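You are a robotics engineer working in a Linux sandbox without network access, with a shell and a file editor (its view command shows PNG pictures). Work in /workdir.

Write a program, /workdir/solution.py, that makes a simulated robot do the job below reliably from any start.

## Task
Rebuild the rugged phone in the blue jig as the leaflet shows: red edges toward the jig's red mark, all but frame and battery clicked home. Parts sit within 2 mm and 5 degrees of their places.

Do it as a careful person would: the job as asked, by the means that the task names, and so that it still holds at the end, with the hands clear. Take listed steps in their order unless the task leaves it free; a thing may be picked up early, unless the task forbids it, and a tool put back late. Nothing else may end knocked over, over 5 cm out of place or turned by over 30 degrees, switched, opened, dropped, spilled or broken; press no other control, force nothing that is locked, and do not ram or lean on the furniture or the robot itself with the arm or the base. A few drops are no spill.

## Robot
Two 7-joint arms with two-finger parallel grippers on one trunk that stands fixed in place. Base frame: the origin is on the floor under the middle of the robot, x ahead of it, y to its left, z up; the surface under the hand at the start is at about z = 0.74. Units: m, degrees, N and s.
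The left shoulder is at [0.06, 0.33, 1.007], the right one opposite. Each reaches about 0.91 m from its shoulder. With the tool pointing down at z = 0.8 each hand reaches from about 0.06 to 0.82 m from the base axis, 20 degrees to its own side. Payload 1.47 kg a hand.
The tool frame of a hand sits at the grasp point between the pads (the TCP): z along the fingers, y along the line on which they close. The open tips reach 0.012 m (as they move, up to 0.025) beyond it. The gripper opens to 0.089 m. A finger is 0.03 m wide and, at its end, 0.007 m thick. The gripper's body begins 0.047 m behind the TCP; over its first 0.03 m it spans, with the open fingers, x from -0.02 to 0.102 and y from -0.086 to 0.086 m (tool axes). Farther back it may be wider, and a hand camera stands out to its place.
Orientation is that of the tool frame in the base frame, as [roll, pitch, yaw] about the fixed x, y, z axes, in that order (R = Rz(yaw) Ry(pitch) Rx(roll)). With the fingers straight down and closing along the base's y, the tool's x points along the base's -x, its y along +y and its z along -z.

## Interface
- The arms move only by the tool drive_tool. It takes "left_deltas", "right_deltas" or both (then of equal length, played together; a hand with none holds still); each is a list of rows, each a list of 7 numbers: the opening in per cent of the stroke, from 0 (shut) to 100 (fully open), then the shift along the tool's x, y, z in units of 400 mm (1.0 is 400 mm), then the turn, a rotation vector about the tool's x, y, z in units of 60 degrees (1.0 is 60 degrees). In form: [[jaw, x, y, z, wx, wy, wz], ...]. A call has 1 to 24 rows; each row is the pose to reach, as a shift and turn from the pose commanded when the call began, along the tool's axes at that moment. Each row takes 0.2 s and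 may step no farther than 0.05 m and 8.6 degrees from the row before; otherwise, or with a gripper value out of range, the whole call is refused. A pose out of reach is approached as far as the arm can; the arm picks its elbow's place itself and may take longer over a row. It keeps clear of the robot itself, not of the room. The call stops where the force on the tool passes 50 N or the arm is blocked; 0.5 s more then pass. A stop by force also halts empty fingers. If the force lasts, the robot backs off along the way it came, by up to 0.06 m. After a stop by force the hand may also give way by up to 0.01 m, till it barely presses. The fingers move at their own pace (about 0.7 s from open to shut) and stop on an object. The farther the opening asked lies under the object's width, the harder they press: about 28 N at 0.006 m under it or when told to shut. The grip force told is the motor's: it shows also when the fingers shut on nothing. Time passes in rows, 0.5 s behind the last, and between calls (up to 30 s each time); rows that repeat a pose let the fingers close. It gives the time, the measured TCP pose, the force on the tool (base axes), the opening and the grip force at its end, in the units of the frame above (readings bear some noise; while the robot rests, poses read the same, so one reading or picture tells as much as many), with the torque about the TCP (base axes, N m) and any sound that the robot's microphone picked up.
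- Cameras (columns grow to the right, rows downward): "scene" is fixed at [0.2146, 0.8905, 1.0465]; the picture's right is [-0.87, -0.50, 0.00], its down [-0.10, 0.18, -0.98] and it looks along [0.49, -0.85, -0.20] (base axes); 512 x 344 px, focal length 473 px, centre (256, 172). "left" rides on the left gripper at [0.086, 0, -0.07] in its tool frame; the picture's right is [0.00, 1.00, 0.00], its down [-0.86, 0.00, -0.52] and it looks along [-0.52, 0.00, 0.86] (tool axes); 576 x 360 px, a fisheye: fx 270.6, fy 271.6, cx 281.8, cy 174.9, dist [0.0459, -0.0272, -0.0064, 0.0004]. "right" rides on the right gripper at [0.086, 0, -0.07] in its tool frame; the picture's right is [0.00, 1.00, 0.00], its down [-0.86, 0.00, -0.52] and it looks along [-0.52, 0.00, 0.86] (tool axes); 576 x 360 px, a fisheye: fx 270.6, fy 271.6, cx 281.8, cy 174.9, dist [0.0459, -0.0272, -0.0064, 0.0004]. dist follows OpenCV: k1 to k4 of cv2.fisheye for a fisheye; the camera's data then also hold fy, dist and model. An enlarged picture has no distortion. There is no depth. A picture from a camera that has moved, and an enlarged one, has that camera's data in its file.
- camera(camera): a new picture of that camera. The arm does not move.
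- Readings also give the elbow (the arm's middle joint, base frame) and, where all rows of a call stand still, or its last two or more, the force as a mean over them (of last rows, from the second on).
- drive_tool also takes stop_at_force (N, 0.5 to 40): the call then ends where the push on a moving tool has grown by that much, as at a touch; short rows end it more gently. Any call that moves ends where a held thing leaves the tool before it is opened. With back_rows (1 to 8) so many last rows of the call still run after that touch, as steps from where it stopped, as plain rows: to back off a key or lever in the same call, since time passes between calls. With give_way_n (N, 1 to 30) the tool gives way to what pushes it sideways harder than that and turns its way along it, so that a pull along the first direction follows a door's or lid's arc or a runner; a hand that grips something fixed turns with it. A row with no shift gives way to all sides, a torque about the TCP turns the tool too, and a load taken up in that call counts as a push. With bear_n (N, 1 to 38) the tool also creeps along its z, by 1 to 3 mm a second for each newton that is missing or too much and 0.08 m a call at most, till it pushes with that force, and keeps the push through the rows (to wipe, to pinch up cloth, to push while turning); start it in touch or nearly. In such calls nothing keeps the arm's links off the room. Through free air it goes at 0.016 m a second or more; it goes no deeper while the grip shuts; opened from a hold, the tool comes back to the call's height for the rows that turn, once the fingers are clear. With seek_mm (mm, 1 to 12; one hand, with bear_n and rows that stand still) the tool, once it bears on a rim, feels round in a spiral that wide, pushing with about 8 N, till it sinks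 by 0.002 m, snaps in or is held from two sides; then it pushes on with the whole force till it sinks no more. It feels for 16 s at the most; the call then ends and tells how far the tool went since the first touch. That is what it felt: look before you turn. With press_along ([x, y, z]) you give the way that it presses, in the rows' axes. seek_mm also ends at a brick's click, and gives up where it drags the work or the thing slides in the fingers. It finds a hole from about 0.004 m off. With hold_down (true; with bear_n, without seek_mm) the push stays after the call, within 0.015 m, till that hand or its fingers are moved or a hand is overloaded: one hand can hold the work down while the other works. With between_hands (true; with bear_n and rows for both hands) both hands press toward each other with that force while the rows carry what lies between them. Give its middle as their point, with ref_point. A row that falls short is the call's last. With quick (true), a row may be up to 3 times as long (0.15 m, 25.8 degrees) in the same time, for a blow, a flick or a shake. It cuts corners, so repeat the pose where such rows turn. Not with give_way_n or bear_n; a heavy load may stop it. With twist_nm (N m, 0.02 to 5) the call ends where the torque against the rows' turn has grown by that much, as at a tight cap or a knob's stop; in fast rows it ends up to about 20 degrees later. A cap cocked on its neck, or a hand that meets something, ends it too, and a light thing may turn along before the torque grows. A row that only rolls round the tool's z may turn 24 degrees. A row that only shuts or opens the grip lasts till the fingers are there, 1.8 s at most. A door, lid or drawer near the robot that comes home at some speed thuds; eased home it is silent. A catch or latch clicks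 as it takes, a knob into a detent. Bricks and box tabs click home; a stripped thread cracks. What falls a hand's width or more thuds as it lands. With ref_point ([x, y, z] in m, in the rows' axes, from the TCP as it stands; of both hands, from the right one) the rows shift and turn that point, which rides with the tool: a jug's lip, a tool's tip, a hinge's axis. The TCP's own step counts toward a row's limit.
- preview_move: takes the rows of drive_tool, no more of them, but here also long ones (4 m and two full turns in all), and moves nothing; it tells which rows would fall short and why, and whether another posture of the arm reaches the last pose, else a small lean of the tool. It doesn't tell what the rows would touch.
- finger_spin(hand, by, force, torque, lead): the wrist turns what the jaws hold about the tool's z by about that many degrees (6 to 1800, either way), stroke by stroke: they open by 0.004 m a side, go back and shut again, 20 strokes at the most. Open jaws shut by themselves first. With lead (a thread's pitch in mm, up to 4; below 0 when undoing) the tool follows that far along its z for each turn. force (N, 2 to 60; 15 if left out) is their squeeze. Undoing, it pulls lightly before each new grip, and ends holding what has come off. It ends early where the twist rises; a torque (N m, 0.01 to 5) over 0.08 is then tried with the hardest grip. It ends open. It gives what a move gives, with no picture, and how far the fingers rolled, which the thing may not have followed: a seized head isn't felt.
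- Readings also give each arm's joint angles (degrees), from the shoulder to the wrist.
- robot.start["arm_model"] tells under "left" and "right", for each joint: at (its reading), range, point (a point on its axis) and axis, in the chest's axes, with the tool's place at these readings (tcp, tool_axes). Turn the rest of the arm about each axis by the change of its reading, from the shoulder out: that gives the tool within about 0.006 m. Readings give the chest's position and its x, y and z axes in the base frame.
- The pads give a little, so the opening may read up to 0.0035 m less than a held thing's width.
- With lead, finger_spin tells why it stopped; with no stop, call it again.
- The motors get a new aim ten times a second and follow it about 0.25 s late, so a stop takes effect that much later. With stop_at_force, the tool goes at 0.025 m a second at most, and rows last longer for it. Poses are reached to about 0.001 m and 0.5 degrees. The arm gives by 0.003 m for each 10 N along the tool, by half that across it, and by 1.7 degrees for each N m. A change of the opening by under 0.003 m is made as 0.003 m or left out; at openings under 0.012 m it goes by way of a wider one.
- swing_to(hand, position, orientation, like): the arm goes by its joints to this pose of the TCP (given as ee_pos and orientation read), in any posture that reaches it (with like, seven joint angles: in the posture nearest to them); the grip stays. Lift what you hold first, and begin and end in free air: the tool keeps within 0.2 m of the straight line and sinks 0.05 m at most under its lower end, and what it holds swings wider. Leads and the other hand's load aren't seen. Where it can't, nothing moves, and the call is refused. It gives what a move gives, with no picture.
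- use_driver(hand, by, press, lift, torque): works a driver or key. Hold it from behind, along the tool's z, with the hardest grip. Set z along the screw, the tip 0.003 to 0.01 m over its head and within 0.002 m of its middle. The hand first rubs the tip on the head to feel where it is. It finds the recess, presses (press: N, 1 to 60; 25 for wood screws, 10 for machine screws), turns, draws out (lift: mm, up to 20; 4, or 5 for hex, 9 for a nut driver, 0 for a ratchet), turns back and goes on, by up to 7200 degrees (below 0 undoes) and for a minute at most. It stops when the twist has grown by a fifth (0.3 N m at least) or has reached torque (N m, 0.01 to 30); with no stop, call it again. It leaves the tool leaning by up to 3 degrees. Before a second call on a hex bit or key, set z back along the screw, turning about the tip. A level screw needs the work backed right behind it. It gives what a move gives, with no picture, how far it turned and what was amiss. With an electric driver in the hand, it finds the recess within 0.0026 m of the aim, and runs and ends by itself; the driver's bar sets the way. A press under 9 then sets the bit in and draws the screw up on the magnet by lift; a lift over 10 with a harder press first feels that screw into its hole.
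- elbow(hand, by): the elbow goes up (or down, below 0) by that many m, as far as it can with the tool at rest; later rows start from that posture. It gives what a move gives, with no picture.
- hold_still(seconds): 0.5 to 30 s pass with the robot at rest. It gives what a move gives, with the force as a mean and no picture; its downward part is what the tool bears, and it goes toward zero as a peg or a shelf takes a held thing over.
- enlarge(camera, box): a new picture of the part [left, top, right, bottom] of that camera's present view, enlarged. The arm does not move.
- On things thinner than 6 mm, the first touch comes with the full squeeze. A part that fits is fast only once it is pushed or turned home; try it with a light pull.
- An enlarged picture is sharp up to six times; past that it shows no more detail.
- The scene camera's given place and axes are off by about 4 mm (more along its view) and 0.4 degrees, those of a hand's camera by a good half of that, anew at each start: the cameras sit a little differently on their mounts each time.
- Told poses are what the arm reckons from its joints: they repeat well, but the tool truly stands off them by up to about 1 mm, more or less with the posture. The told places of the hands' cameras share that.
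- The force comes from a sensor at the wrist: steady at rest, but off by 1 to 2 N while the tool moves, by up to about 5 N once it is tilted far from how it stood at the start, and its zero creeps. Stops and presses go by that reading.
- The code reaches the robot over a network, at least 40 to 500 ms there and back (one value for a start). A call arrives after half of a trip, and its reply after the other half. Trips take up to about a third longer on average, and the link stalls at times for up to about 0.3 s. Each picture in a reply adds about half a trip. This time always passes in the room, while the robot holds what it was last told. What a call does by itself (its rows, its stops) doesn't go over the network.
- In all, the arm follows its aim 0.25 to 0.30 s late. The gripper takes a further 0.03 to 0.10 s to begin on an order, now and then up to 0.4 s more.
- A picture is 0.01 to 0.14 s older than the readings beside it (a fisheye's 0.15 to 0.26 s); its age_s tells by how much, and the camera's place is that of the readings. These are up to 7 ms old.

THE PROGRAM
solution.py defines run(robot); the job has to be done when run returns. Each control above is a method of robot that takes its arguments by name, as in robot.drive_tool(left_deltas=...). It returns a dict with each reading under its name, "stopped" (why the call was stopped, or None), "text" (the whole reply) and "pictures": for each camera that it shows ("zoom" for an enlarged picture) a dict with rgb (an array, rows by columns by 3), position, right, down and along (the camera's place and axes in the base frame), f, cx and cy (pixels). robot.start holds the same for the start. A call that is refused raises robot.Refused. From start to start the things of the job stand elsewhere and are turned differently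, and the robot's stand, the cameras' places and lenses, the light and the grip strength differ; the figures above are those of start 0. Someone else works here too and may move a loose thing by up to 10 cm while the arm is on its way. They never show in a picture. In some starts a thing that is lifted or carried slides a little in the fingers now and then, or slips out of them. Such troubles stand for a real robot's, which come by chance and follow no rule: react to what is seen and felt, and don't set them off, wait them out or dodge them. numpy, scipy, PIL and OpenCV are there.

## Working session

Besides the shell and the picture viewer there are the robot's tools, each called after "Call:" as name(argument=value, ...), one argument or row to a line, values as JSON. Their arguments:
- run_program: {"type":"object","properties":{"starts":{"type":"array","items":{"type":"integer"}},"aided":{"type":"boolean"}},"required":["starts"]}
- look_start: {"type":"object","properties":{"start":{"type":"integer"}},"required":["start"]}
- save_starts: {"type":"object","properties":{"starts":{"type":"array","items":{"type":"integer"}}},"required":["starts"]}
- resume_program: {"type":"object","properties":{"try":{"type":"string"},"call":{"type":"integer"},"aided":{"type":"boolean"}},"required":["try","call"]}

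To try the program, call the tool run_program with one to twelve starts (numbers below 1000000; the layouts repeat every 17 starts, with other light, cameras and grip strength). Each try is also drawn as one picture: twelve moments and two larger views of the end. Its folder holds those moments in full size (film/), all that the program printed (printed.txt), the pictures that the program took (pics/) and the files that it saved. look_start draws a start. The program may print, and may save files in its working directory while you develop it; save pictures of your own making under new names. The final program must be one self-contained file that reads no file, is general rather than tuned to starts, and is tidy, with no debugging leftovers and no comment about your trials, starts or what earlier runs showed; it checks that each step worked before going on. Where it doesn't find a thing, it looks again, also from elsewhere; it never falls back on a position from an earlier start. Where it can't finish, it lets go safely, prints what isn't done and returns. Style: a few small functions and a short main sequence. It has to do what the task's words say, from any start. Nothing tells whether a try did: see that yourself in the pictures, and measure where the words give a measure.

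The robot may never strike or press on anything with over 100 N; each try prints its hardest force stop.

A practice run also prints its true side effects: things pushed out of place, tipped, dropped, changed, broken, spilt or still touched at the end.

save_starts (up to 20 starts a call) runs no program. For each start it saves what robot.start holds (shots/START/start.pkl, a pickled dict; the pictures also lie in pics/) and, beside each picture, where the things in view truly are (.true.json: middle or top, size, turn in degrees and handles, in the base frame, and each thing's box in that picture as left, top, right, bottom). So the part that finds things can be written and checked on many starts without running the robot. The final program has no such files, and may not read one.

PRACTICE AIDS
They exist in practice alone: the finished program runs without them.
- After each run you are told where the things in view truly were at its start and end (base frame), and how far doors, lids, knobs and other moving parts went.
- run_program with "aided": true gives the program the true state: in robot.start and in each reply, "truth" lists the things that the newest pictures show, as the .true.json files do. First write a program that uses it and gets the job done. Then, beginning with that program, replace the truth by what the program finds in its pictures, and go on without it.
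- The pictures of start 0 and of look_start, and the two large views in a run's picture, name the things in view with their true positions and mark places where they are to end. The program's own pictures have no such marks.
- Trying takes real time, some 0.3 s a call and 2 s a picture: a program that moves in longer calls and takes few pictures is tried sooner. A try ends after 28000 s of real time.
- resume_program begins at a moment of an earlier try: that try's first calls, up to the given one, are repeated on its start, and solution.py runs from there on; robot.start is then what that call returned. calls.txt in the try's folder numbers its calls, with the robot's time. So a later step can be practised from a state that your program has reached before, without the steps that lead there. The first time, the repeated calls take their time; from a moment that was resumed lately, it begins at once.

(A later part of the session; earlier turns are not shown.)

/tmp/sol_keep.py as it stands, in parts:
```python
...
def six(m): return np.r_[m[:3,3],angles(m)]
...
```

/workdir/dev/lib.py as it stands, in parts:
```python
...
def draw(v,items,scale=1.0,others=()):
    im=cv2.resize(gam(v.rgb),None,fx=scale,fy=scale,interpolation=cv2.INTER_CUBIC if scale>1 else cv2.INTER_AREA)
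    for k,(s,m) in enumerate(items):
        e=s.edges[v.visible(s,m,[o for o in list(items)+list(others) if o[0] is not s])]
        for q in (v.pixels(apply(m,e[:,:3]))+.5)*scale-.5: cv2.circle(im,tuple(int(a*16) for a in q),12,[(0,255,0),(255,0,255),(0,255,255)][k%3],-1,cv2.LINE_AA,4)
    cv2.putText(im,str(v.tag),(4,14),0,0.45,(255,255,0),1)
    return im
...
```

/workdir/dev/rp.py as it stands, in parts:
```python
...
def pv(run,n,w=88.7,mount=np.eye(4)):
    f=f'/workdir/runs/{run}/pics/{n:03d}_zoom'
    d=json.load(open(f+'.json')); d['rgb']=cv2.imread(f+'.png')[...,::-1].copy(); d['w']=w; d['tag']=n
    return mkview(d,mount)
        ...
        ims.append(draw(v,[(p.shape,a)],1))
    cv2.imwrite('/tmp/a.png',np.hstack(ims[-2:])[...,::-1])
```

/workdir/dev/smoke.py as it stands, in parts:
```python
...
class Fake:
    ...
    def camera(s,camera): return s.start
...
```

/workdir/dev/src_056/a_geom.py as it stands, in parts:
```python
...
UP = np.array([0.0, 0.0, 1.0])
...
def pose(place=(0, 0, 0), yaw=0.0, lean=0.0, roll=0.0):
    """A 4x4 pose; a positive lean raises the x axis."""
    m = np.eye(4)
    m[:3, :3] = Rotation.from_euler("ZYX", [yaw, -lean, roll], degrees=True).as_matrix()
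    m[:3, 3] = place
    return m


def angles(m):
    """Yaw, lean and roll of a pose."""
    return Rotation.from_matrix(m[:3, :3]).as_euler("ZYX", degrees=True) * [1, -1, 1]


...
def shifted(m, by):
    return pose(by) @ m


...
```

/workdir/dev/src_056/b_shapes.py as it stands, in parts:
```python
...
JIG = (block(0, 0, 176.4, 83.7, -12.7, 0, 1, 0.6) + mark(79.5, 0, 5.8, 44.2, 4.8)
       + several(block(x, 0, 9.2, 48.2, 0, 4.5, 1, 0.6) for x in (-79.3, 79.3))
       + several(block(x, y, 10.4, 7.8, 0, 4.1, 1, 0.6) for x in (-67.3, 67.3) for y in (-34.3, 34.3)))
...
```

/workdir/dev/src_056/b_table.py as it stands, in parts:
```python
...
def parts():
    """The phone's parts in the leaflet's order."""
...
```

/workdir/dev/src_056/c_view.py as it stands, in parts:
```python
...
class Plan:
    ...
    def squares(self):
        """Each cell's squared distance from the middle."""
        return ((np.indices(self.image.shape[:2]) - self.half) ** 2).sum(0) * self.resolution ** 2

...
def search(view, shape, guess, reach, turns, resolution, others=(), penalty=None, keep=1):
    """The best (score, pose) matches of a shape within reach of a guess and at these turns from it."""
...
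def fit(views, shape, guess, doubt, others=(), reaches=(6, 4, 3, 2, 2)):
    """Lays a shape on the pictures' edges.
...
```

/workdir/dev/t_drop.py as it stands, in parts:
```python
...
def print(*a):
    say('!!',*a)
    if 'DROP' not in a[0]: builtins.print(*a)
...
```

Call:
run_program(
  starts=[73,74,75,76,77,78,79,80,81,82,83,84],
)

```text
start 73: the program ran to its end; ended at 1286 s after 697 calls; force stops 0; side effects: none; picture: runs/057_start73/film.png
truly, at the start (base frame, m): screen frame middle [0.692, 0.264, 0.744], turned -91.0 degrees; thick battery middle [0.725, 0.079, 0.755], turned -93.0 degrees; logic board middle [0.551, 0.089, 0.753], turned -93.0 degrees; charging board middle [0.635, 0.085, 0.753], turned -93.0 degrees; main camera middle [0.536, 0.48, 0.754], turned -94.0 degrees; wide camera middle [0.533, 0.428, 0.754], turned -94.0 degrees; earpiece middle [0.592, 0.476, 0.754], turned -94.0 degrees; large shield middle [0.589, 0.424, 0.753], turned -94.0 degrees; small shield middle [0.648, 0.472, 0.753], turned -94.0 degrees; loudspeaker middle [0.645, 0.421, 0.754], turned -94.0 degrees; back shell middle [0.78, 0.26, 0.747], turned -90.0 degrees; lens cover middle [0.701, 0.417, 0.753], turned -94.0 degrees; finger sensor middle [0.76, 0.465, 0.753], turned -94.0 degrees; card hatch middle [0.757, 0.414, 0.753], turned -94.0 degrees; microscope head middle [0.614, -0.035, 0.8], turned -90.0 degrees; stage clip middle [0.374, -0.12, 0.759], turned 180.0 degrees
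truly, at the end (base frame, m): screen frame middle [0.575, 0.26, 0.756], turned -90.0 degrees; thick battery middle [0.575, 0.249, 0.762], turned -90.0 degrees; logic board middle [0.575, 0.304, 0.761], turned -90.0 degrees; charging board middle [0.575, 0.205, 0.761], turned -90.0 degrees; main camera middle [0.589, 0.317, 0.765], turned -90.0 degrees; large shield middle [0.586, 0.292, 0.764], turned -90.0 degrees; small shield middle [0.56, 0.292, 0.764], turned -90.0 degrees; loudspeaker middle [0.586, 0.205, 0.765], turned -90.0 degrees; back shell middle [0.575, 0.26, 0.765], turned -90.0 degrees; lens cover middle [0.581, 0.317, 0.774], turned -90.0 degrees; finger sensor middle [0.575, 0.286, 0.774], turned -79.0 degrees; card hatch middle [0.575, 0.214, 0.774], turned -90.0 degrees; eyepiece middle [0.39, -0.284, 0.765], turned -90.0 degrees; pillar cap middle [0.305, -0.27, 0.748], turned -90.0 degrees; eyepiece middle [0.39, -0.224, 0.765], turned -90.0 degrees; stop collar middle [0.305, -0.205, 0.747], turned -90.0 degrees

start 74: the program ran to its end; ended at 1128 s after 656 calls; force stops 0; side effects: none; picture: runs/057_start74/film.png
truly, at the start (base frame, m): screen frame middle [0.418, 0.213, 0.744], turned 59.0 degrees; thick battery middle [0.671, 0.028, 0.755], turned -89.0 degrees; logic board middle [0.496, 0.025, 0.753], turned -89.0 degrees; charging board middle [0.581, 0.026, 0.753], turned -89.0 degrees; main camera middle [0.487, 0.429, 0.754], turned -91.0 degrees; wide camera middle [0.487, 0.377, 0.754], turned -91.0 degrees; earpiece middle [0.543, 0.428, 0.754], turned -91.0 degrees; large shield middle [0.543, 0.376, 0.753], turned -91.0 degrees; small shield middle [0.599, 0.428, 0.753], turned -91.0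 degrees; loudspeaker middle [0.599, 0.376, 0.754], turned -91.0 degrees; back shell middle [0.712, 0.249, 0.747], turned -95.0 degrees; lens cover middle [0.655, 0.375, 0.753], turned -91.0 degrees; finger sensor middle [0.711, 0.426, 0.753], turned -91.0 degrees; card hatch middle [0.711, 0.374, 0.753], turned -91.0 degrees; microscope head middle [0.564, -0.085, 0.8], turned -90.0 degrees; narrow parts board middle [0.586, 0.026, 0.745], turned -89.0 degrees
truly, at the end (base frame, m): screen frame middle [0.526, 0.21, 0.756], turned -90.0 degrees; thick battery middle [0.526, 0.2, 0.762], turned -90.0 degrees; logic board middle [0.526, 0.254, 0.761], turned -90.0 degrees; charging board middle [0.526, 0.155, 0.761], turned -90.0 degrees; main camera middle [0.54, 0.267, 0.765], turned -90.0 degrees; large shield middle [0.537, 0.242, 0.764], turned -90.0 degrees; small shield middle [0.511, 0.242, 0.764], turned -90.0 degrees; loudspeaker middle [0.537, 0.155, 0.765], turned -90.0 degrees; back shell middle [0.526, 0.21, 0.765], turned -90.0 degrees; lens cover middle [0.532, 0.267, 0.774], turned -90.0 degrees; finger sensor middle [0.526, 0.236, 0.774], turned -91.0 degrees; card hatch middle [0.525, 0.164, 0.774], turned -90.0 degrees; eyepiece middle [0.34, -0.274, 0.765], turned -90.0 degrees; eyepiece middle [0.34, -0.334, 0.765], turned -90.0 degrees; stage clip middle [0.324, -0.216, 0.759], turned 180.0 degrees; screw pot middle [0.506, 0.497, 0.752], turned -90.0 degrees

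start 75: the program ran to its end; ended at 1196 s after 693 calls; force stops 0; side effects: none; picture: runs/057_start75/film.png
truly, at the start (base frame, m): screen frame middle [0.646, 0.206, 0.744], turned 87.0 degrees; thick battery middle [0.709, 0.039, 0.755], turned -91.0 degrees; logic board middle [0.534, 0.041, 0.753], turned -91.0 degrees; charging board middle [0.619, 0.04, 0.753], turned -91.0 degrees; main camera middle [0.502, 0.411, 0.754], turned -91.0 degrees; wide camera middle [0.501, 0.359, 0.754], turned -91.0 degrees; earpiece middle [0.558, 0.41, 0.754], turned -91.0 degrees; large shield middle [0.557, 0.358, 0.753], turned -91.0 degrees; small shield middle [0.614, 0.409, 0.753], turned -91.0 degrees; loudspeaker middle [0.613, 0.357, 0.754], turned -91.0 degrees; back shell middle [0.728, 0.213, 0.747], turned -91.0 degrees; lens cover middle [0.669, 0.356, 0.753], turned -91.0 degrees; finger sensor middle [0.726, 0.406, 0.753], turned -91.0 degrees; card hatch middle [0.725, 0.354, 0.753], turned -91.0 degrees; microscope head middle [0.564, -0.085, 0.8], turned -90.0 degrees; stage clip middle [0.324, -0.17, 0.759], turned 180.0 degrees
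truly, at the end (base frame, m): screen frame middle [0.526, 0.21, 0.756], turned -90.0 degrees; thick battery middle [0.526, 0.2, 0.762], turned -90.0 degrees; logic board middle [0.526, 0.254, 0.761], turned -90.0 degrees; charging board middle [0.526, 0.155, 0.761], turned -90.0 degrees; main camera middle [0.54, 0.267, 0.765], turned -90.0 degrees; wide camera middle [0.523, 0.267, 0.765], turned -90.0 degrees; earpiece middle [0.509, 0.267, 0.765], turned -90.0 degrees; large shield middle [0.537, 0.242, 0.764], turned -90.0 degrees; small shield middle [0.511, 0.242, 0.764], turned -90.0 degrees; loudspeaker middle [0.537, 0.155, 0.765], turned -90.0 degrees; back shell middle [0.526, 0.21, 0.765], turned -90.0 degrees; lens cover middle [0.532, 0.267, 0.774], turned -90.0 degrees; finger sensor middle [0.526, 0.236, 0.774], turned -91.0 degrees; card hatch middle [0.526, 0.164, 0.774], turned -90.0 degrees; eyepiece middle [0.34, -0.274, 0.765], turned -90.0 degrees; eyepiece middle [0.34, -0.334, 0.765], turned -90.0 degrees

start 76: the program ran to its end; ended at 1512 s after 814 calls; force stops 0; side effects: none; picture: runs/057_start76/film.png
truly, at the start (base frame, m): screen frame middle [0.694, 0.241, 0.744], turned -80.0 degrees; thick battery middle [0.772, 0.087, 0.755], turned -86.0 degrees; logic board middle [0.597, 0.074, 0.753], turned -86.0 degrees; charging board middle [0.682, 0.08, 0.753], turned -86.0 degrees; main camera middle [0.562, 0.484, 0.754], turned -92.0 degrees; wide camera middle [0.56, 0.432, 0.754], turned -92.0 degrees; earpiece middle [0.618, 0.482, 0.754], turned -92.0 degrees; large shield middle [0.616, 0.43, 0.753], turned -92.0 degrees; small shield middle [0.674, 0.48, 0.753], turned -92.0 degrees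; loudspeaker middle [0.672, 0.428, 0.754], turned -92.0 degrees; back shell middle [0.796, 0.277, 0.747], turned -96.0 degrees; lens cover middle [0.728, 0.427, 0.753], turned -92.0 degrees; card hatch middle [0.784, 0.425, 0.753], turned -92.0 degrees; screw pot middle [0.556, 0.547, 0.752], turned -90.0 degrees; pot lid middle [0.525, 0.6, 0.744], turned -90.0 degrees; microscope head middle [0.614, -0.035, 0.8], turned -90.0 degrees
truly, at the end (base frame, m): screen frame middle [0.575, 0.26, 0.756], turned -90.0 degrees; thick battery middle [0.575, 0.25, 0.762], turned -90.0 degrees; logic board middle [0.575, 0.304, 0.761], turned -90.0 degrees; charging board middle [0.575, 0.205, 0.761], turned -90.0 degrees; main camera middle [0.589, 0.317, 0.765], turned -90.0 degrees; wide camera middle [0.572, 0.317, 0.765], turned -91.0 degrees; earpiece middle [0.558, 0.317, 0.765], turned -90.0 degrees; large shield middle [0.586, 0.292, 0.764], turned -90.0 degrees; small shield middle [0.56, 0.292, 0.764], turned -90.0 degrees; loudspeaker middle [0.586, 0.205, 0.765], turned -90.0 degrees; back shell middle [0.575, 0.26, 0.765], turned -90.0 degrees; lens cover middle [0.581, 0.317, 0.774], turned -90.0 degrees; finger sensor middle [0.575, 0.286, 0.774], turned -92.0 degrees; card hatch middle [0.575, 0.214, 0.774], turned -90.0 degrees; eyepiece middle [0.39, -0.284, 0.765], turned -90.0 degrees; pillar cap middle [0.305, -0.27, 0.748], turned -90.0 degrees
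small shield: the hand was stopped on its way

start 77: the program ran to its end; ended at 1321 s after 721 calls; force stops 0; side effects: none; picture: runs/057_start77/film.png
truly, at the start (base frame, m): screen frame middle [0.44, 0.232, 0.744], turned -57.0 degrees; thick battery middle [0.755, 0.07, 0.755], turned -90.0 degrees; logic board middle [0.58, 0.07, 0.753], turned -90.0 degrees; charging board middle [0.665, 0.07, 0.753], turned -90.0 degrees; main camera middle [0.563, 0.469, 0.754], turned -87.0 degrees; wide camera middle [0.566, 0.417, 0.754], turned -87.0 degrees; earpiece middle [0.619, 0.471, 0.754], turned -87.0 degrees; large shield middle [0.622, 0.42, 0.753], turned -87.0 degrees; small shield middle [0.675, 0.474, 0.753], turned -87.0 degrees; loudspeaker middle [0.678, 0.422, 0.754], turned -87.0 degrees; back shell middle [0.709, 0.222, 0.747], turned -28.0 degrees; lens cover middle [0.733, 0.425, 0.753], turned -87.0 degrees; finger sensor middle [0.787, 0.48, 0.753], turned -87.0 degrees; card hatch middle [0.789, 0.428, 0.753], turned -87.0 degrees; stage clip middle [0.374, -0.12, 0.759], turned 180.0 degrees; pot lid middle [0.525, 0.6, 0.744], turned -90.0 degrees
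truly, at the end (base frame, m): screen frame middle [0.575, 0.26, 0.756], turned -90.0 degrees; thick battery middle [0.575, 0.249, 0.762], turned -90.0 degrees; logic board middle [0.574, 0.304, 0.761], turned -90.0 degrees; charging board middle [0.574, 0.205, 0.761], turned -90.0 degrees; main camera middle [0.588, 0.317, 0.765], turned -90.0 degrees; large shield middle [0.586, 0.292, 0.764], turned -90.0 degrees; small shield middle [0.56, 0.292, 0.764], turned -90.0 degrees; loudspeaker middle [0.585, 0.205, 0.765], turned -90.0 degrees; back shell middle [0.574, 0.26, 0.765], turned -90.0 degrees; lens cover middle [0.58, 0.317, 0.774], turned -90.0 degrees; finger sensor middle [0.574, 0.286, 0.774], turned -91.0 degrees; card hatch middle [0.574, 0.214, 0.774], turned -90.0 degrees; eyepiece middle [0.39, -0.284, 0.765], turned -90.0 degrees; pillar cap middle [0.305, -0.27, 0.748], turned -90.0 degrees; eyepiece middle [0.39, -0.224, 0.765], turned -90.0 degrees; stop collar middle [0.305, -0.205, 0.747], turned -90.0 degrees

start 78: the program ran to its end; ended at 1399 s after 709 calls; force stops 0; side effects: none; picture: runs/057_start78/film.png
truly, at the start (base frame, m): screen frame middle [0.689, 0.241, 0.744], turned -85.0 degrees; thick battery middle [0.708, 0.096, 0.755], turned -91.0 degrees; logic board middle [0.533, 0.099, 0.753], turned -91.0 degrees; charging board middle [0.618, 0.098, 0.753], turned -91.0 degrees; main camera middle [0.561, 0.487, 0.754], turned -90.0 degrees; wide camera middle [0.561, 0.435, 0.754], turned -90.0 degrees; earpiece middle [0.617, 0.487, 0.754], turned -90.0 degrees; large shield middle [0.617, 0.435, 0.753], turned -90.0 degrees; small shield middle [0.673, 0.487, 0.753], turned -90.0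 degrees; loudspeaker middle [0.673, 0.435, 0.754], turned -90.0 degrees; back shell middle [0.778, 0.296, 0.747], turned 91.0 degrees; lens cover middle [0.729, 0.436, 0.753], turned -90.0 degrees; finger sensor middle [0.785, 0.488, 0.753], turned -90.0 degrees; card hatch middle [0.785, 0.436, 0.753], turned -90.0 degrees; screw pot middle [0.556, 0.547, 0.752], turned -90.0 degrees; pot lid middle [0.525, 0.6, 0.744], turned -90.0 degrees
truly, at the end (base frame, m): screen frame middle [0.575, 0.26, 0.756], turned -90.0 degrees; thick battery middle [0.575, 0.25, 0.762], turned -90.0 degrees; logic board middle [0.575, 0.304, 0.761], turned -90.0 degrees; charging board middle [0.575, 0.205, 0.761], turned -90.0 degrees; main camera middle [0.589, 0.317, 0.765], turned -90.0 degrees; wide camera middle [0.572, 0.317, 0.765], turned -90.0 degrees; earpiece middle [0.558, 0.317, 0.765], turned -90.0 degrees; large shield middle [0.586, 0.292, 0.764], turned -90.0 degrees; small shield middle [0.56, 0.292, 0.764], turned -90.0 degrees; loudspeaker middle [0.586, 0.205, 0.765], turned -90.0 degrees; back shell middle [0.575, 0.26, 0.765], turned -90.0 degrees; lens cover middle [0.581, 0.317, 0.774], turned -90.0 degrees; finger sensor middle [0.575, 0.286, 0.774], turned -90.0 degrees; card hatch middle [0.575, 0.214, 0.774], turned -90.0 degrees; eyepiece middle [0.39, -0.284, 0.765], turned -90.0 degrees; pillar cap middle [0.305, -0.27, 0.748], turned -90.0 degrees

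start 79: the program ran to its end; ended at 1239 s after 693 calls; force stops 0; side effects: none; picture: runs/057_start79/film.png
truly, at the start (base frame, m): screen frame middle [0.675, 0.263, 0.744], turned -90.0 degrees; thick battery middle [0.679, 0.126, 0.755], turned -91.0 degrees; logic board middle [0.505, 0.129, 0.753], turned -91.0 degrees; charging board middle [0.59, 0.128, 0.753], turned -91.0 degrees; main camera middle [0.565, 0.532, 0.754], turned -94.0 degrees; wide camera middle [0.562, 0.481, 0.754], turned -94.0 degrees; large shield middle [0.617, 0.477, 0.753], turned -94.0 degrees; small shield middle [0.677, 0.524, 0.753], turned -94.0 degrees; loudspeaker middle [0.673, 0.473, 0.754], turned -94.0 degrees; back shell middle [0.762, 0.291, 0.747], turned -95.0 degrees; lens cover middle [0.729, 0.468, 0.753], turned -94.0 degrees; card hatch middle [0.785, 0.464, 0.753], turned -94.0 degrees; stage clip middle [0.374, -0.07, 0.759], turned 180.0 degrees; stage clip middle [0.374, -0.116, 0.759], turned 180.0 degrees; stage disc middle [0.31, -0.075, 0.744], turned -90.0 degrees; microscope head middle [0.614, 0.015, 0.8], turned -90.0 degrees
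truly, at the end (base frame, m): screen frame middle [0.575, 0.31, 0.756], turned -90.0 degrees; thick battery middle [0.576, 0.3, 0.762], turned -90.0 degrees; logic board middle [0.575, 0.354, 0.761], turned -90.0 degrees; charging board middle [0.575, 0.255, 0.761], turned -90.0 degrees; main camera middle [0.589, 0.367, 0.765], turned -90.0 degrees; large shield middle [0.586, 0.342, 0.764], turned -91.0 degrees; loudspeaker middle [0.586, 0.255, 0.765], turned -90.0 degrees; back shell middle [0.575, 0.31, 0.765], turned -90.0 degrees; lens cover middle [0.582, 0.367, 0.774], turned -90.0 degrees; finger sensor middle [0.576, 0.336, 0.774], turned -90.0 degrees; card hatch middle [0.575, 0.264, 0.774], turned -90.0 degrees; eyepiece middle [0.39, -0.234, 0.765], turned -90.0 degrees; pillar cap middle [0.305, -0.22, 0.748], turned -90.0 degrees; eyepiece middle [0.39, -0.174, 0.765], turned -90.0 degrees; stop collar middle [0.305, -0.155, 0.747], turned -90.0 degrees; eyepiece rest middle [0.39, -0.154, 0.748], turned -90.0 degrees

start 80: the program ran to its end; ended at 1711 s after 828 calls; force stops 0; side effects: none; picture: runs/057_start80/film.png
truly, at the start (base frame, m): screen frame middle [0.727, 0.229, 0.744], turned 93.0 degrees; thick battery middle [0.804, 0.05, 0.755], turned -88.0 degrees; logic board middle [0.629, 0.043, 0.753], turned -88.0 degrees; charging board middle [0.714, 0.046, 0.753], turned -88.0 degrees; main camera middle [0.522, 0.403, 0.754], turned -88.0 degrees; wide camera middle [0.524, 0.351, 0.754], turned -88.0 degrees; earpiece middle [0.578, 0.405, 0.754], turned -88.0 degrees; large shield middle [0.58, 0.353, 0.753], turned -88.0 degrees; small shield middle [0.634, 0.407, 0.753], turned -88.0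 degrees; loudspeaker middle [0.636, 0.355, 0.754], turned -88.0 degrees; back shell middle [0.814, 0.186, 0.747], turned -88.0 degrees; lens cover middle [0.692, 0.356, 0.753], turned -88.0 degrees; finger sensor middle [0.746, 0.41, 0.753], turned -88.0 degrees; card hatch middle [0.748, 0.358, 0.753], turned -88.0 degrees; microscope head middle [0.664, -0.085, 0.8], turned -90.0 degrees; stage clip middle [0.424, -0.17, 0.759], turned 180.0 degrees
truly, at the end (base frame, m): screen frame middle [0.625, 0.21, 0.756], turned -90.0 degrees; logic board middle [0.625, 0.254, 0.761], turned -90.0 degrees; charging board middle [0.625, 0.155, 0.761], turned -90.0 degrees; main camera middle [0.639, 0.267, 0.765], turned -90.0 degrees; wide camera middle [0.623, 0.267, 0.765], turned -90.0 degrees; large shield middle [0.636, 0.242, 0.764], turned -90.0 degrees; small shield middle [0.61, 0.242, 0.764], turned -90.0 degrees; loudspeaker middle [0.636, 0.155, 0.765], turned -90.0 degrees; back shell middle [0.625, 0.21, 0.765], turned -90.0 degrees; lens cover middle [0.631, 0.267, 0.774], turned -90.0 degrees; finger sensor middle [0.625, 0.236, 0.774], turned -88.0 degrees; card hatch middle [0.625, 0.164, 0.774], turned -91.0 degrees; pillar cap middle [0.355, -0.32, 0.748], turned -90.0 degrees; stop collar middle [0.355, -0.255, 0.747], turned -90.0 degrees; eyepiece middle [0.44, -0.274, 0.765], turned -90.0 degrees; eyepiece middle [0.44, -0.334, 0.765], turned -90.0 degrees
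earpiece: it lies beside its seat

start 81: the program ran to its end; ended at 1146 s after 632 calls; force stops 0; side effects: none; picture: runs/057_start81/film.png
truly, at the start (base frame, m): screen frame middle [0.636, 0.182, 0.744], turned -93.0 degrees; thick battery middle [0.616, 0.034, 0.755], turned -89.0 degrees; logic board middle [0.441, 0.03, 0.753], turned -89.0 degrees; charging board middle [0.526, 0.032, 0.753], turned -89.0 degrees; main camera middle [0.491, 0.395, 0.754], turned -83.0 degrees; wide camera middle [0.497, 0.344, 0.754], turned -83.0 degrees; earpiece middle [0.546, 0.403, 0.754], turned -83.0 degrees; large shield middle [0.553, 0.351, 0.753], turned -83.0 degrees; small shield middle [0.602, 0.41, 0.753], turned -83.0 degrees; loudspeaker middle [0.609, 0.358, 0.754], turned -83.0 degrees; vibration motor middle [0.657, 0.417, 0.754], turned -83.0 degrees; back shell middle [0.732, 0.2, 0.747], turned -92.0 degrees; lens cover middle [0.664, 0.365, 0.753], turned -83.0 degrees; finger sensor middle [0.713, 0.424, 0.753], turned -83.0 degrees; card hatch middle [0.72, 0.372, 0.753], turned -83.0 degrees; microscope head middle [0.564, -0.085, 0.8], turned -90.0 degrees
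truly, at the end (base frame, m): screen frame middle [0.525, 0.21, 0.756], turned -90.0 degrees; thick battery middle [0.525, 0.2, 0.762], turned -90.0 degrees; logic board middle [0.525, 0.254, 0.761], turned -90.0 degrees; charging board middle [0.525, 0.155, 0.761], turned -90.0 degrees; main camera middle [0.539, 0.267, 0.765], turned -90.0 degrees; large shield middle [0.536, 0.242, 0.764], turned -90.0 degrees; small shield middle [0.51, 0.242, 0.764], turned -90.0 degrees; loudspeaker middle [0.536, 0.155, 0.765], turned -90.0 degrees; back shell middle [0.525, 0.21, 0.765], turned -90.0 degrees; lens cover middle [0.531, 0.267, 0.774], turned -90.0 degrees; finger sensor middle [0.525, 0.236, 0.774], turned -91.0 degrees; card hatch middle [0.525, 0.164, 0.774], turned -90.0 degrees; eyepiece middle [0.34, -0.274, 0.765], turned -90.0 degrees; eyepiece middle [0.34, -0.334, 0.765], turned -90.0 degrees; stage clip middle [0.324, -0.216, 0.759], turned -180.0 degrees; screw pot middle [0.506, 0.497, 0.752], turned -90.0 degrees

start 82: the program ran to its end; ended at 1760 s after 855 calls; force stops 0; side effects: none; picture: runs/057_start82/film.png
truly, at the start (base frame, m): screen frame middle [0.735, 0.202, 0.744], turned 89.0 degrees; thick battery middle [0.805, 0.02, 0.755], turned -90.0 degrees; logic board middle [0.63, 0.02, 0.753], turned -90.0 degrees; charging board middle [0.715, 0.02, 0.753], turned -90.0 degrees; main camera middle [0.603, 0.406, 0.754], turned -90.0 degrees; wide camera middle [0.604, 0.354, 0.754], turned -90.0 degrees; earpiece middle [0.659, 0.406, 0.754], turned -90.0 degrees; large shield middle [0.66, 0.354, 0.753], turned -90.0 degrees; small shield middle [0.715, 0.406, 0.753], turned -90.0 degrees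; loudspeaker middle [0.716, 0.354, 0.754], turned -90.0 degrees; back shell middle [0.827, 0.19, 0.747], turned 95.0 degrees; lens cover middle [0.772, 0.355, 0.753], turned -90.0 degrees; card hatch middle [0.828, 0.355, 0.753], turned -90.0 degrees; stage clip middle [0.424, -0.17, 0.759], turned 180.0 degrees; microscope head middle [0.664, -0.085, 0.8], turned -90.0 degrees; stage clip middle [0.424, -0.216, 0.759], turned 180.0 degrees
truly, at the end (base frame, m): screen frame middle [0.625, 0.21, 0.756], turned -90.0 degrees; logic board middle [0.625, 0.254, 0.761], turned -90.0 degrees; charging board middle [0.625, 0.155, 0.761], turned -90.0 degrees; main camera middle [0.639, 0.267, 0.765], turned -90.0 degrees; large shield middle [0.636, 0.242, 0.764], turned -90.0 degrees; loudspeaker middle [0.636, 0.155, 0.765], turned -90.0 degrees; back shell middle [0.625, 0.21, 0.765], turned -90.0 degrees; lens cover middle [0.631, 0.267, 0.774], turned -90.0 degrees; finger sensor middle [0.625, 0.236, 0.774], turned -89.0 degrees; card hatch middle [0.625, 0.164, 0.774], turned -91.0 degrees; pillar cap middle [0.355, -0.32, 0.748], turned -90.0 degrees; stop collar middle [0.355, -0.255, 0.747], turned -90.0 degrees; eyepiece middle [0.44, -0.274, 0.765], turned -90.0 degrees; eyepiece middle [0.44, -0.334, 0.765], turned -90.0 degrees; stage clip middle [0.424, -0.216, 0.759], turned 180.0 degrees; stage disc middle [0.36, -0.175, 0.744], turned -90.0 degrees

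start 83: the program ran to its end; ended at 1218 s after 681 calls; force stops 0; side effects: none; picture: runs/057_start83/film.png
truly, at the start (base frame, m): screen frame middle [0.689, 0.233, 0.744], turned 91.0 degrees; thick battery middle [0.755, 0.07, 0.755], turned -90.0 degrees; logic board middle [0.58, 0.07, 0.753], turned -90.0 degrees; charging board middle [0.665, 0.07, 0.753], turned -90.0 degrees; main camera middle [0.516, 0.474, 0.754], turned -98.0 degrees; wide camera middle [0.508, 0.423, 0.754], turned -98.0 degrees; earpiece middle [0.571, 0.466, 0.754], turned -98.0 degrees; large shield middle [0.564, 0.415, 0.753], turned -98.0 degrees; small shield middle [0.627, 0.458, 0.753], turned -98.0 degrees; loudspeaker middle [0.619, 0.407, 0.754], turned -98.0 degrees; vibration motor middle [0.682, 0.451, 0.754], turned -98.0 degrees; back shell middle [0.775, 0.258, 0.747], turned -85.0 degrees; lens cover middle [0.675, 0.399, 0.753], turned -98.0 degrees; finger sensor middle [0.738, 0.443, 0.753], turned -98.0 degrees; card hatch middle [0.73, 0.391, 0.753], turned -98.0 degrees; microscope head middle [0.614, -0.035, 0.8], turned -90.0 degrees
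truly, at the end (base frame, m): screen frame middle [0.576, 0.26, 0.756], turned -90.0 degrees; thick battery middle [0.576, 0.249, 0.762], turned -90.0 degrees; logic board middle [0.576, 0.304, 0.761], turned -90.0 degrees; charging board middle [0.576, 0.205, 0.761], turned -90.0 degrees; main camera middle [0.59, 0.317, 0.765], turned -90.0 degrees; wide camera middle [0.573, 0.317, 0.765], turned -90.0 degrees; earpiece middle [0.559, 0.317, 0.765], turned -90.0 degrees; large shield middle [0.587, 0.292, 0.764], turned -90.0 degrees; small shield middle [0.561, 0.292, 0.764], turned -90.0 degrees; loudspeaker middle [0.587, 0.205, 0.765], turned -90.0 degrees; back shell middle [0.576, 0.26, 0.765], turned -90.0 degrees; lens cover middle [0.581, 0.317, 0.774], turned -90.0 degrees; finger sensor middle [0.575, 0.286, 0.774], turned -90.0 degrees; card hatch middle [0.576, 0.214, 0.774], turned -90.0 degrees; eyepiece middle [0.39, -0.284, 0.765], turned -90.0 degrees; pillar cap middle [0.305, -0.27, 0.748], turned -90.0 degrees

start 84: the program ran to its end; ended at 1138 s after 644 calls; force stops 1, the hardest at 50 N; side effects: none; picture: runs/057_start84/film.png
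truly, at the start (base frame, m): screen frame middle [0.388, 0.239, 0.744], turned 96.0 degrees; thick battery middle [0.631, 0.069, 0.755], turned -90.0 degrees; logic board middle [0.456, 0.069, 0.753], turned -90.0 degrees; charging board middle [0.541, 0.069, 0.753], turned -90.0 degrees; main camera middle [0.503, 0.469, 0.754], turned -92.0 degrees; wide camera middle [0.502, 0.417, 0.754], turned -92.0 degrees; earpiece middle [0.559, 0.467, 0.754], turned -92.0 degrees; large shield middle [0.558, 0.415, 0.753], turned -92.0 degrees; small shield middle [0.615, 0.465, 0.753], turned -92.0 degrees; loudspeaker middle [0.614, 0.413, 0.754], turned -92.0 degrees; back shell middle [0.691, 0.222, 0.747], turned -5.0 degrees; lens cover middle [0.67, 0.412, 0.753], turned -92.0 degrees; card hatch middle [0.726, 0.41, 0.753], turned -92.0 degrees; microscope head middle [0.564, -0.035, 0.8], turned -90.0 degrees; narrow parts board middle [0.546, 0.069, 0.745], turned -90.0 degrees; pot lid middle [0.475, 0.6, 0.744], turned -90.0 degrees
truly, at the end (base frame, m): screen frame middle [0.525, 0.26, 0.756], turned -90.0 degrees; thick battery middle [0.526, 0.249, 0.762], turned -90.0 degrees; logic board middle [0.525, 0.304, 0.761], turned -90.0 degrees; charging board middle [0.526, 0.205, 0.761], turned -90.0 degrees; main camera middle [0.539, 0.317, 0.765], turned -90.0 degrees; wide camera middle [0.523, 0.317, 0.765], turned -90.0 degrees; large shield middle [0.536, 0.292, 0.764], turned -90.0 degrees; small shield middle [0.51, 0.292, 0.764], turned -90.0 degrees; loudspeaker middle [0.537, 0.205, 0.765], turned -90.0 degrees; back shell middle [0.525, 0.26, 0.765], turned -90.0 degrees; lens cover middle [0.531, 0.317, 0.774], turned -90.0 degrees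; finger sensor middle [0.525, 0.286, 0.774], turned -91.0 degrees; card hatch middle [0.526, 0.214, 0.774], turned -90.0 degrees; eyepiece middle [0.34, -0.284, 0.765], turned -90.0 degrees; eyepiece middle [0.34, -0.224, 0.765], turned -90.0 degrees; pillar cap middle [0.255, -0.27, 0.748], turned -90.0 degrees
```

```bash
cd /workdir/dev; cat > inner.py <<'E'
import sys,os
from rp import *
def inner(run):
    ns=sorted(int(os.path.basename(f).split('_')[0]) for f in glob.glob(f'/workdir/runs/{run}/pics/*_zoom.png'))
    last=None; jig=None
    for n in ns:
        v=pv(run,n); h=v.hand[:3,3]
        if jig is None and 845<h[2]<862: jig=h[:2]
        if jig is None or h[2]>835 or np.linalg.norm(h[:2]-jig)>25: continue
        c=v.rgb[200:380,200:380].astype(float).mean((0,1))
        if c[2]<0.5*c[0] and c[1]>0.65*c[0] and last is not None and n>ns[len(ns)//2]: break
        last=v
    im=cv2.resize(gam(last.rgb),(390,390),interpolation=cv2.INTER_AREA); cv2.putText(im,run,(4,14),0,0.5,(255,255,0),1); return im
ims=[inner(os.path.basename(d)) for d in sorted(glob.glob('/workdir/runs/%s_start*'%sys.argv[1]))]
cv2.imwrite('/tmp/a.png',np.vstack([np.hstack(ims[i:i+4]) for i in range(0,12,4)])[...,::-1])
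E
python inner.py 057
```

```text
(no output)
```

View /tmp/a.png

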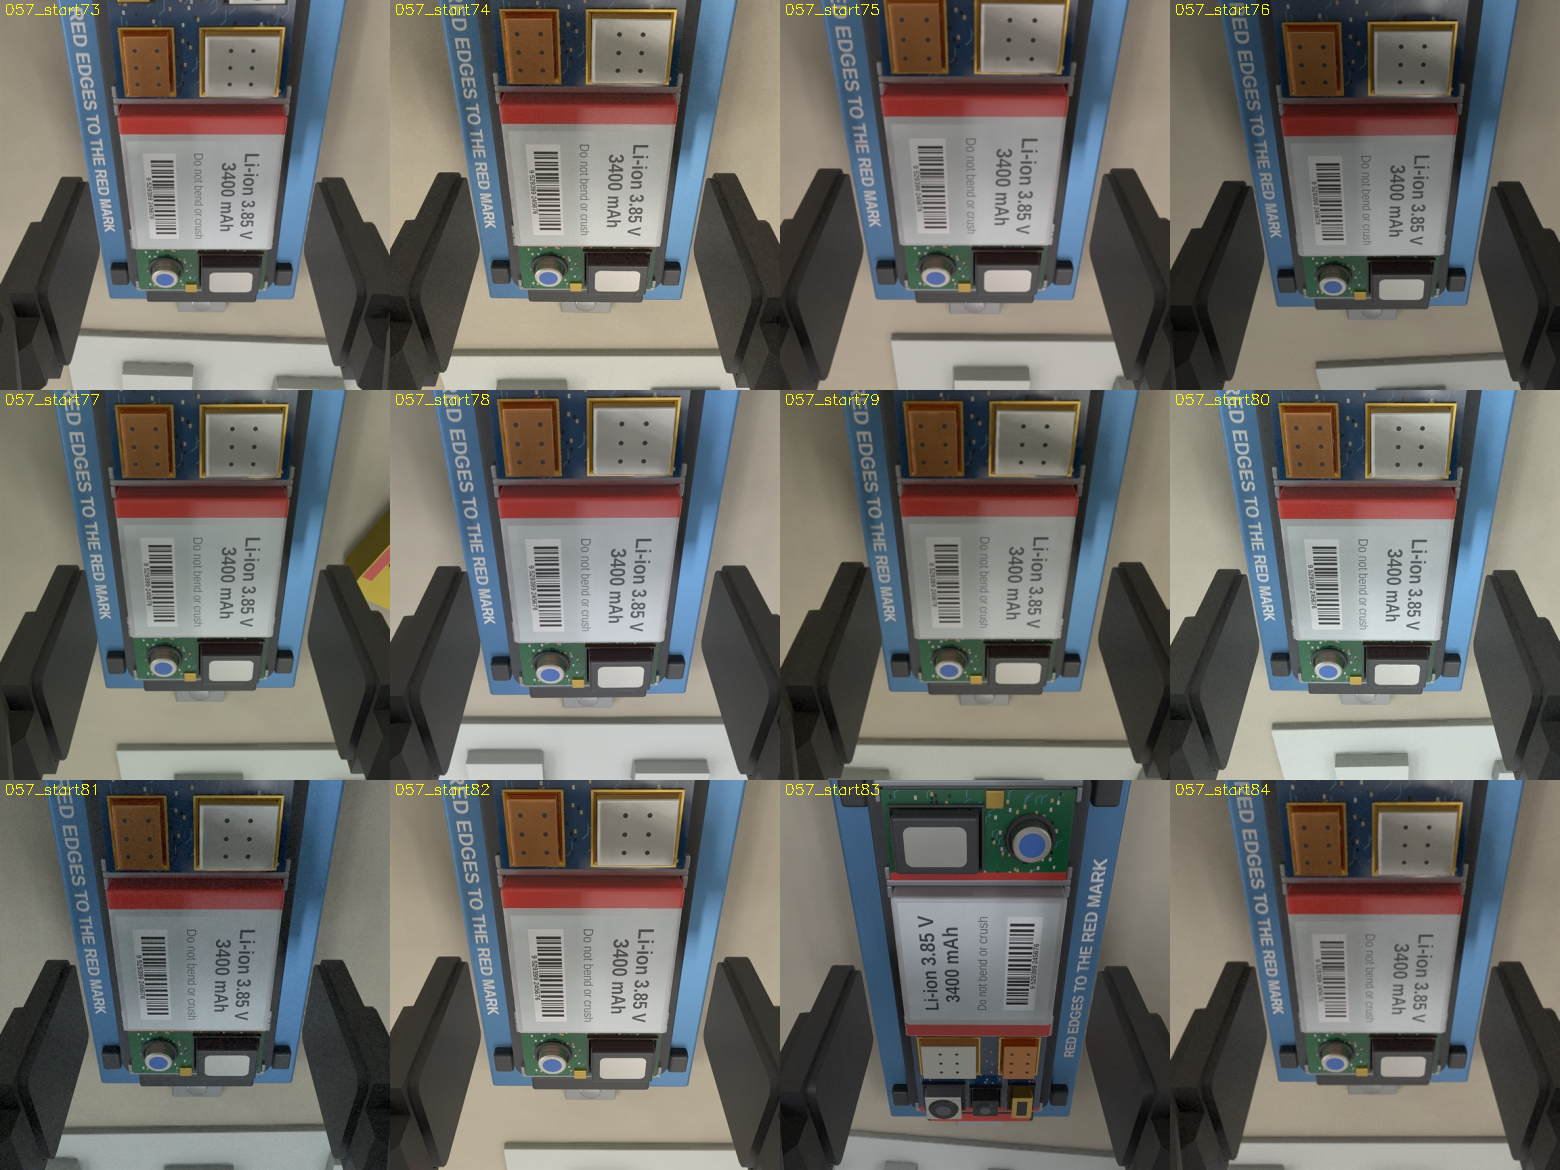

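```bash
cd /workdir/dev; cat > row.py <<'E'
import sys,os
from rp import *
def nums(run): return sorted(int(os.path.basename(f).split('_')[0]) for f in glob.glob(f'/workdir/runs/{run}/pics/*_zoom.png'))
def inner(run):
    last=None; jig=None
    for n in nums(run):
        v=pv(run,n); h=v.hand[:3,3]
        if jig is None and 845<h[2]<862: jig=h[:2]
        if jig is None or h[2]>835: continue
        if np.linalg.norm(h[:2]-jig-(11,32))<5: last=v
        if last is not None and np.linalg.norm(h[:2]-jig-(11,-55))<8: break
    im=cv2.resize(gam(last.rgb),(300,300),interpolation=cv2.INTER_AREA); cv2.putText(im,run,(4,14),0,0.5,(255,255,0),1); return im
ims=[inner(os.path.basename(d)) for d in sorted(glob.glob('/workdir/runs/%s_start*'%sys.argv[1]))]
cv2.imwrite('/tmp/a.png',np.vstack([np.hstack(ims[i:i+4]) for i in range(0,12,4)])[...,::-1])
E
python row.py 057; grep -v "drive_tool$\|enlarge$\|swing_to$" ../runs/057_start84/calls.txt | head; cat ../runs/057_start84/printed.txt
```

```text
1 0.1 s camera
3 3.7 s camera
```

View /tmp/a.png

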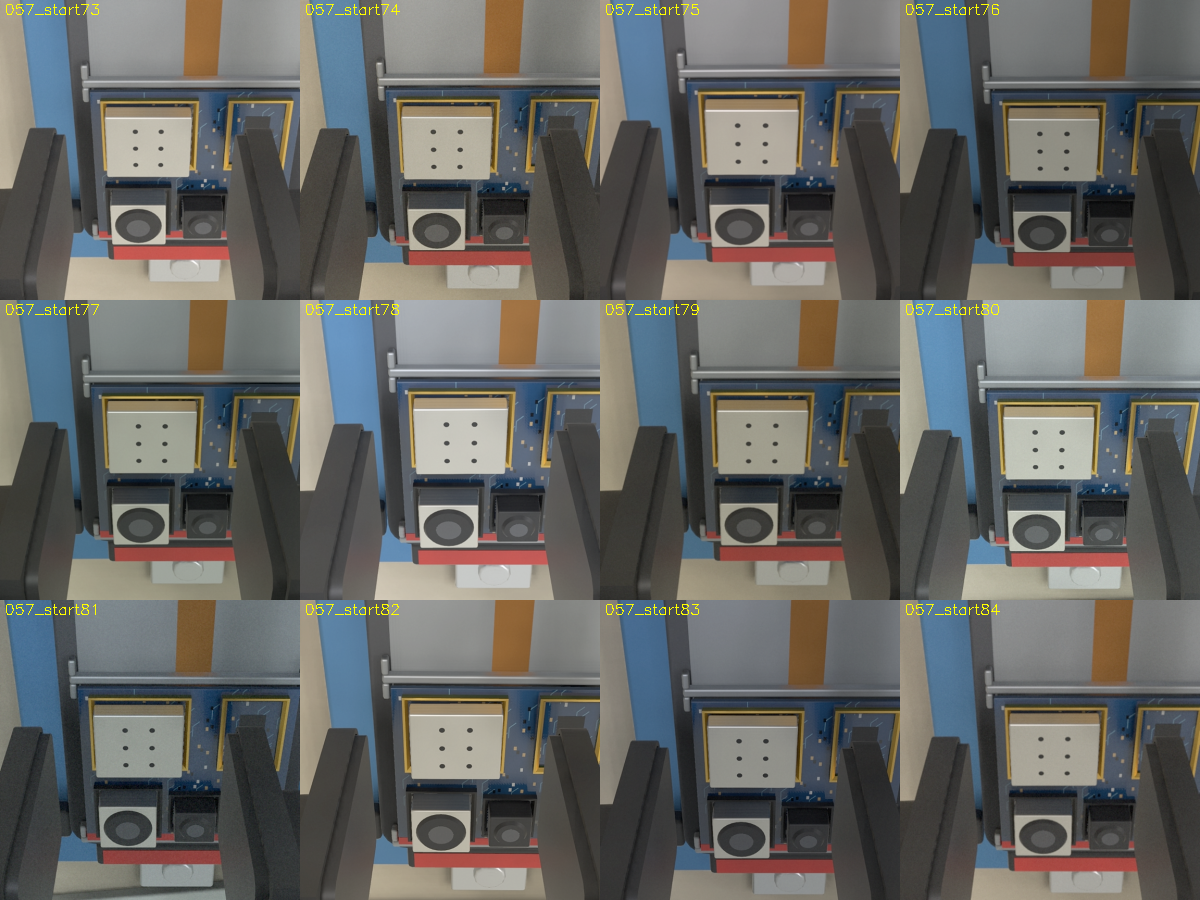

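```bash
cd /workdir/dev; cat > /tmp/ear.py <<'E'
import sys,os; sys.path.insert(0,'/workdir/dev')
from rp import *
def nums(run): return sorted(int(os.path.basename(f).split('_')[0]) for f in glob.glob(f'/workdir/runs/{run}/pics/*_zoom.png'))
def seq(run,off,stop):
    out=[]; jig=None
    for n in nums(run):
        v=pv(run,n); h=v.hand[:3,3]
        if jig is None and 845<h[2]<862: jig=h[:2]
        if jig is None or h[2]>835: continue
        if np.linalg.norm(h[:2]-jig-off)<8: out.append(v)
        if out and np.linalg.norm(h[:2]-jig-stop)<5: break
    return out
def im(v,t):
    i=cv2.resize(gam(v.rgb),(240,240),interpolation=cv2.INTER_AREA); cv2.putText(i,'%s #%s'%(t,v.tag),(4,14),0,0.45,(255,255,0),1); return i
ims=[im(seq('057_start%d'%s,(-17,57),(11,32))[-1],s) for s in range(73,85)]
q=[im(v,80) for v in seq('057_start80',(-17,57),(11,32))]; print(len(q))
ims+=(q+[ims[0]*0]*12)[:12]
cv2.imwrite('/tmp/a.png',np.vstack([np.hstack(ims[i:i+6]) for i in range(0,24,6)])[...,::-1])
E
python /tmp/ear.py
```

```text
10
```

View /tmp/a.png

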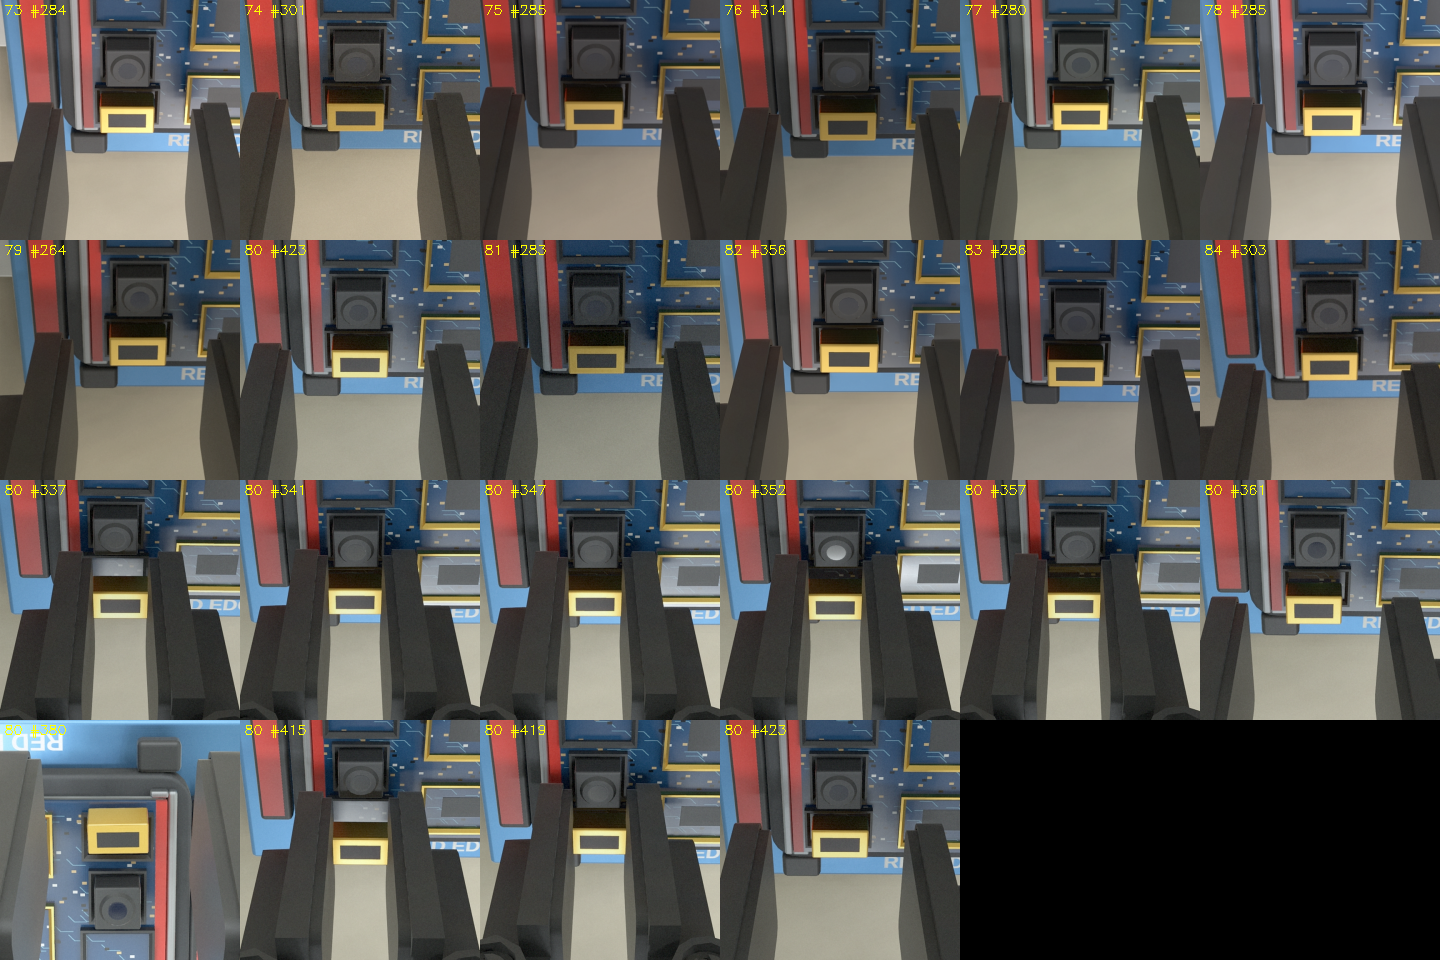

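```bash
cd /workdir/dev; cat > /tmp/e2.py <<'E'
import sys,os; sys.path.insert(0,'/workdir/dev')
from rp import *
run='057_start80'
ns=sorted(int(os.path.basename(f).split('_')[0]) for f in glob.glob(f'/workdir/runs/{run}/pics/*_zoom.png'))
cal=[n for n in ns[:45] if 845<pv(run,n).hand[2,3]<862][:4]
views=[pv(run,n) for n in cal]; jig=pose((*views[1].hand[:2,3],752.3),90)
guesses=[shifted(jig,UP*r) for r in range(-12,13,2)]
seen=np.array([max((search(v,JIG,g,12,np.arange(-2,2.1,0.5),0.5)[0] for g in guesses),key=first)[1] for v in views])
at=pose((*seen[:,:2,3].mean(0),jig[2,3]),np.mean([angles(a)[0] for a in seen]))
rough=pose(np.mean([v.camera[:3,:3].T@(at-a)[:3,3] for v,a in zip(views,seen)],axis=0))
for v in views: v.camera=v.camera@rough
jig,share,fine=fit(views,JIG,at,(2,2,0.05,1,0.02,0.02,2,2,2,0.4,0.4,0.4),reaches=(8,6,4,3,3)); mount=rough@fine
print(six(jig),share,six(mount))
P=parts(); built=JIG
for p in P[:4]: built=built+p.shape.at(p.seat)
p=P[4]; print(p.name,p.seat,p.rest,p.grip); seat=jig@pose(p.seat); ims=[]
for n in (337,341,347,352,357,361,415,419):
    v=pv(run,n,13 if n!=361 else 27,mount); h=v.hand
    g=pose((h[0,3],h[1,3],h[2,3]-25.1-p.grip if n!=361 else seat[2,3]+p.rest),angles(h)[0]+90*round((90-angles(h)[0])/90))
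    s,st=search(v,p.shape,g,6,[0],0.25,[(built,jig)],lambda plan:0.003*plan.squares())[0]
    a,sh,_=fit([v],p.shape,st,(1,1,.1,.4,.3,.3),[(built,jig)])
    s2,st=search(v,built,jig,3,[0],0.4,[(p.shape,a)],lambda plan:0.003*plan.squares())[0]
    j,sh2,_=fit([v],built,st,(1,1,.1,.2,.05,.05),[(p.shape,a)])
    print(n,six(h)[:4].round(1),'part-hand',(a-h)[:3,3].round(1),'%.2f %.2f'%(s,sh),'jig d',(j-jig)[:3,3].round(1),'%.2f %.2f'%(s2,sh2),'miss',(a-j@pose(p.seat))[:3,3].round(1))
    ims.append(draw(v,[(p.shape,a),(built,j)],0.65))
cv2.imwrite('/tmp/a.png',np.vstack([np.hstack(ims[:4]),np.hstack(ims[4:])])[...,::-1])
E
python /tmp/e2.py
```

```text
[624.96 208.42 752.3   89.85   0.     0.  ] 0.8857449856733525 [ 0.05 -0.08 -0.35 -0.05  0.08 -0.01]
earpiece (57, 17, 9.55) 1.2 1.4
337 [607.7 264.8 798.3   0.2] part-hand [  3.   -0.2 -26.5] 0.52 0.66 jig d [0.1 0.8 0.1] 0.60 0.86 miss [ 2.4 -1.7  9.8]
341 [606.6 266.3 792.1  -0.3] part-hand [  3.    0.7 -26.5] 0.60 0.69 jig d [-0.4  0.8  0.1] 0.60 0.84 miss [1.9 0.7 3.7]
347 [606.2 266.4 792.1  -0.3] part-hand [  3.1  -0.3 -26.5] 0.57 0.75 jig d [-0.4  1.   0. ] 0.61 0.85 miss [ 1.6 -0.3  3.7]
352 [605.7 266.5 794.5  -0.3] part-hand [  3.   -0.3 -26.5] 0.53 0.85 jig d [-1.2  1.   0. ] 0.56 0.73 miss [ 2.1 -0.2  6.1]
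357 [604.3 266.7 792.5   0.2] part-hand [  3.   -0.2 -26.5] 0.56 0.67 jig d [-0.6  0.8  0.1] 0.60 0.85 miss [-0.2  0.2  4. ]
361 [603.9 266.4 806.    0.2] part-hand [  1.7   0.6 -43. ] 0.76 0.88 jig d [-0.1  0.8  0.1] 0.61 0.87 miss [-2.4  0.7  1.1]
415 [607.3 265.2 797.2   0.1] part-hand [  1.2   0.2 -26.5] 0.67 0.61 jig d [-0.2 -0.2  0. ] 0.63 0.90 miss [0.7 0.1 8.8]
419 [607.1 265.2 790.4   0.1] part-hand [  1.5   0.2 -26.5] 0.62 0.69 jig d [-0.5  0.3  0.1] 0.60 0.84 miss [ 0.9 -0.4  1.9]
```

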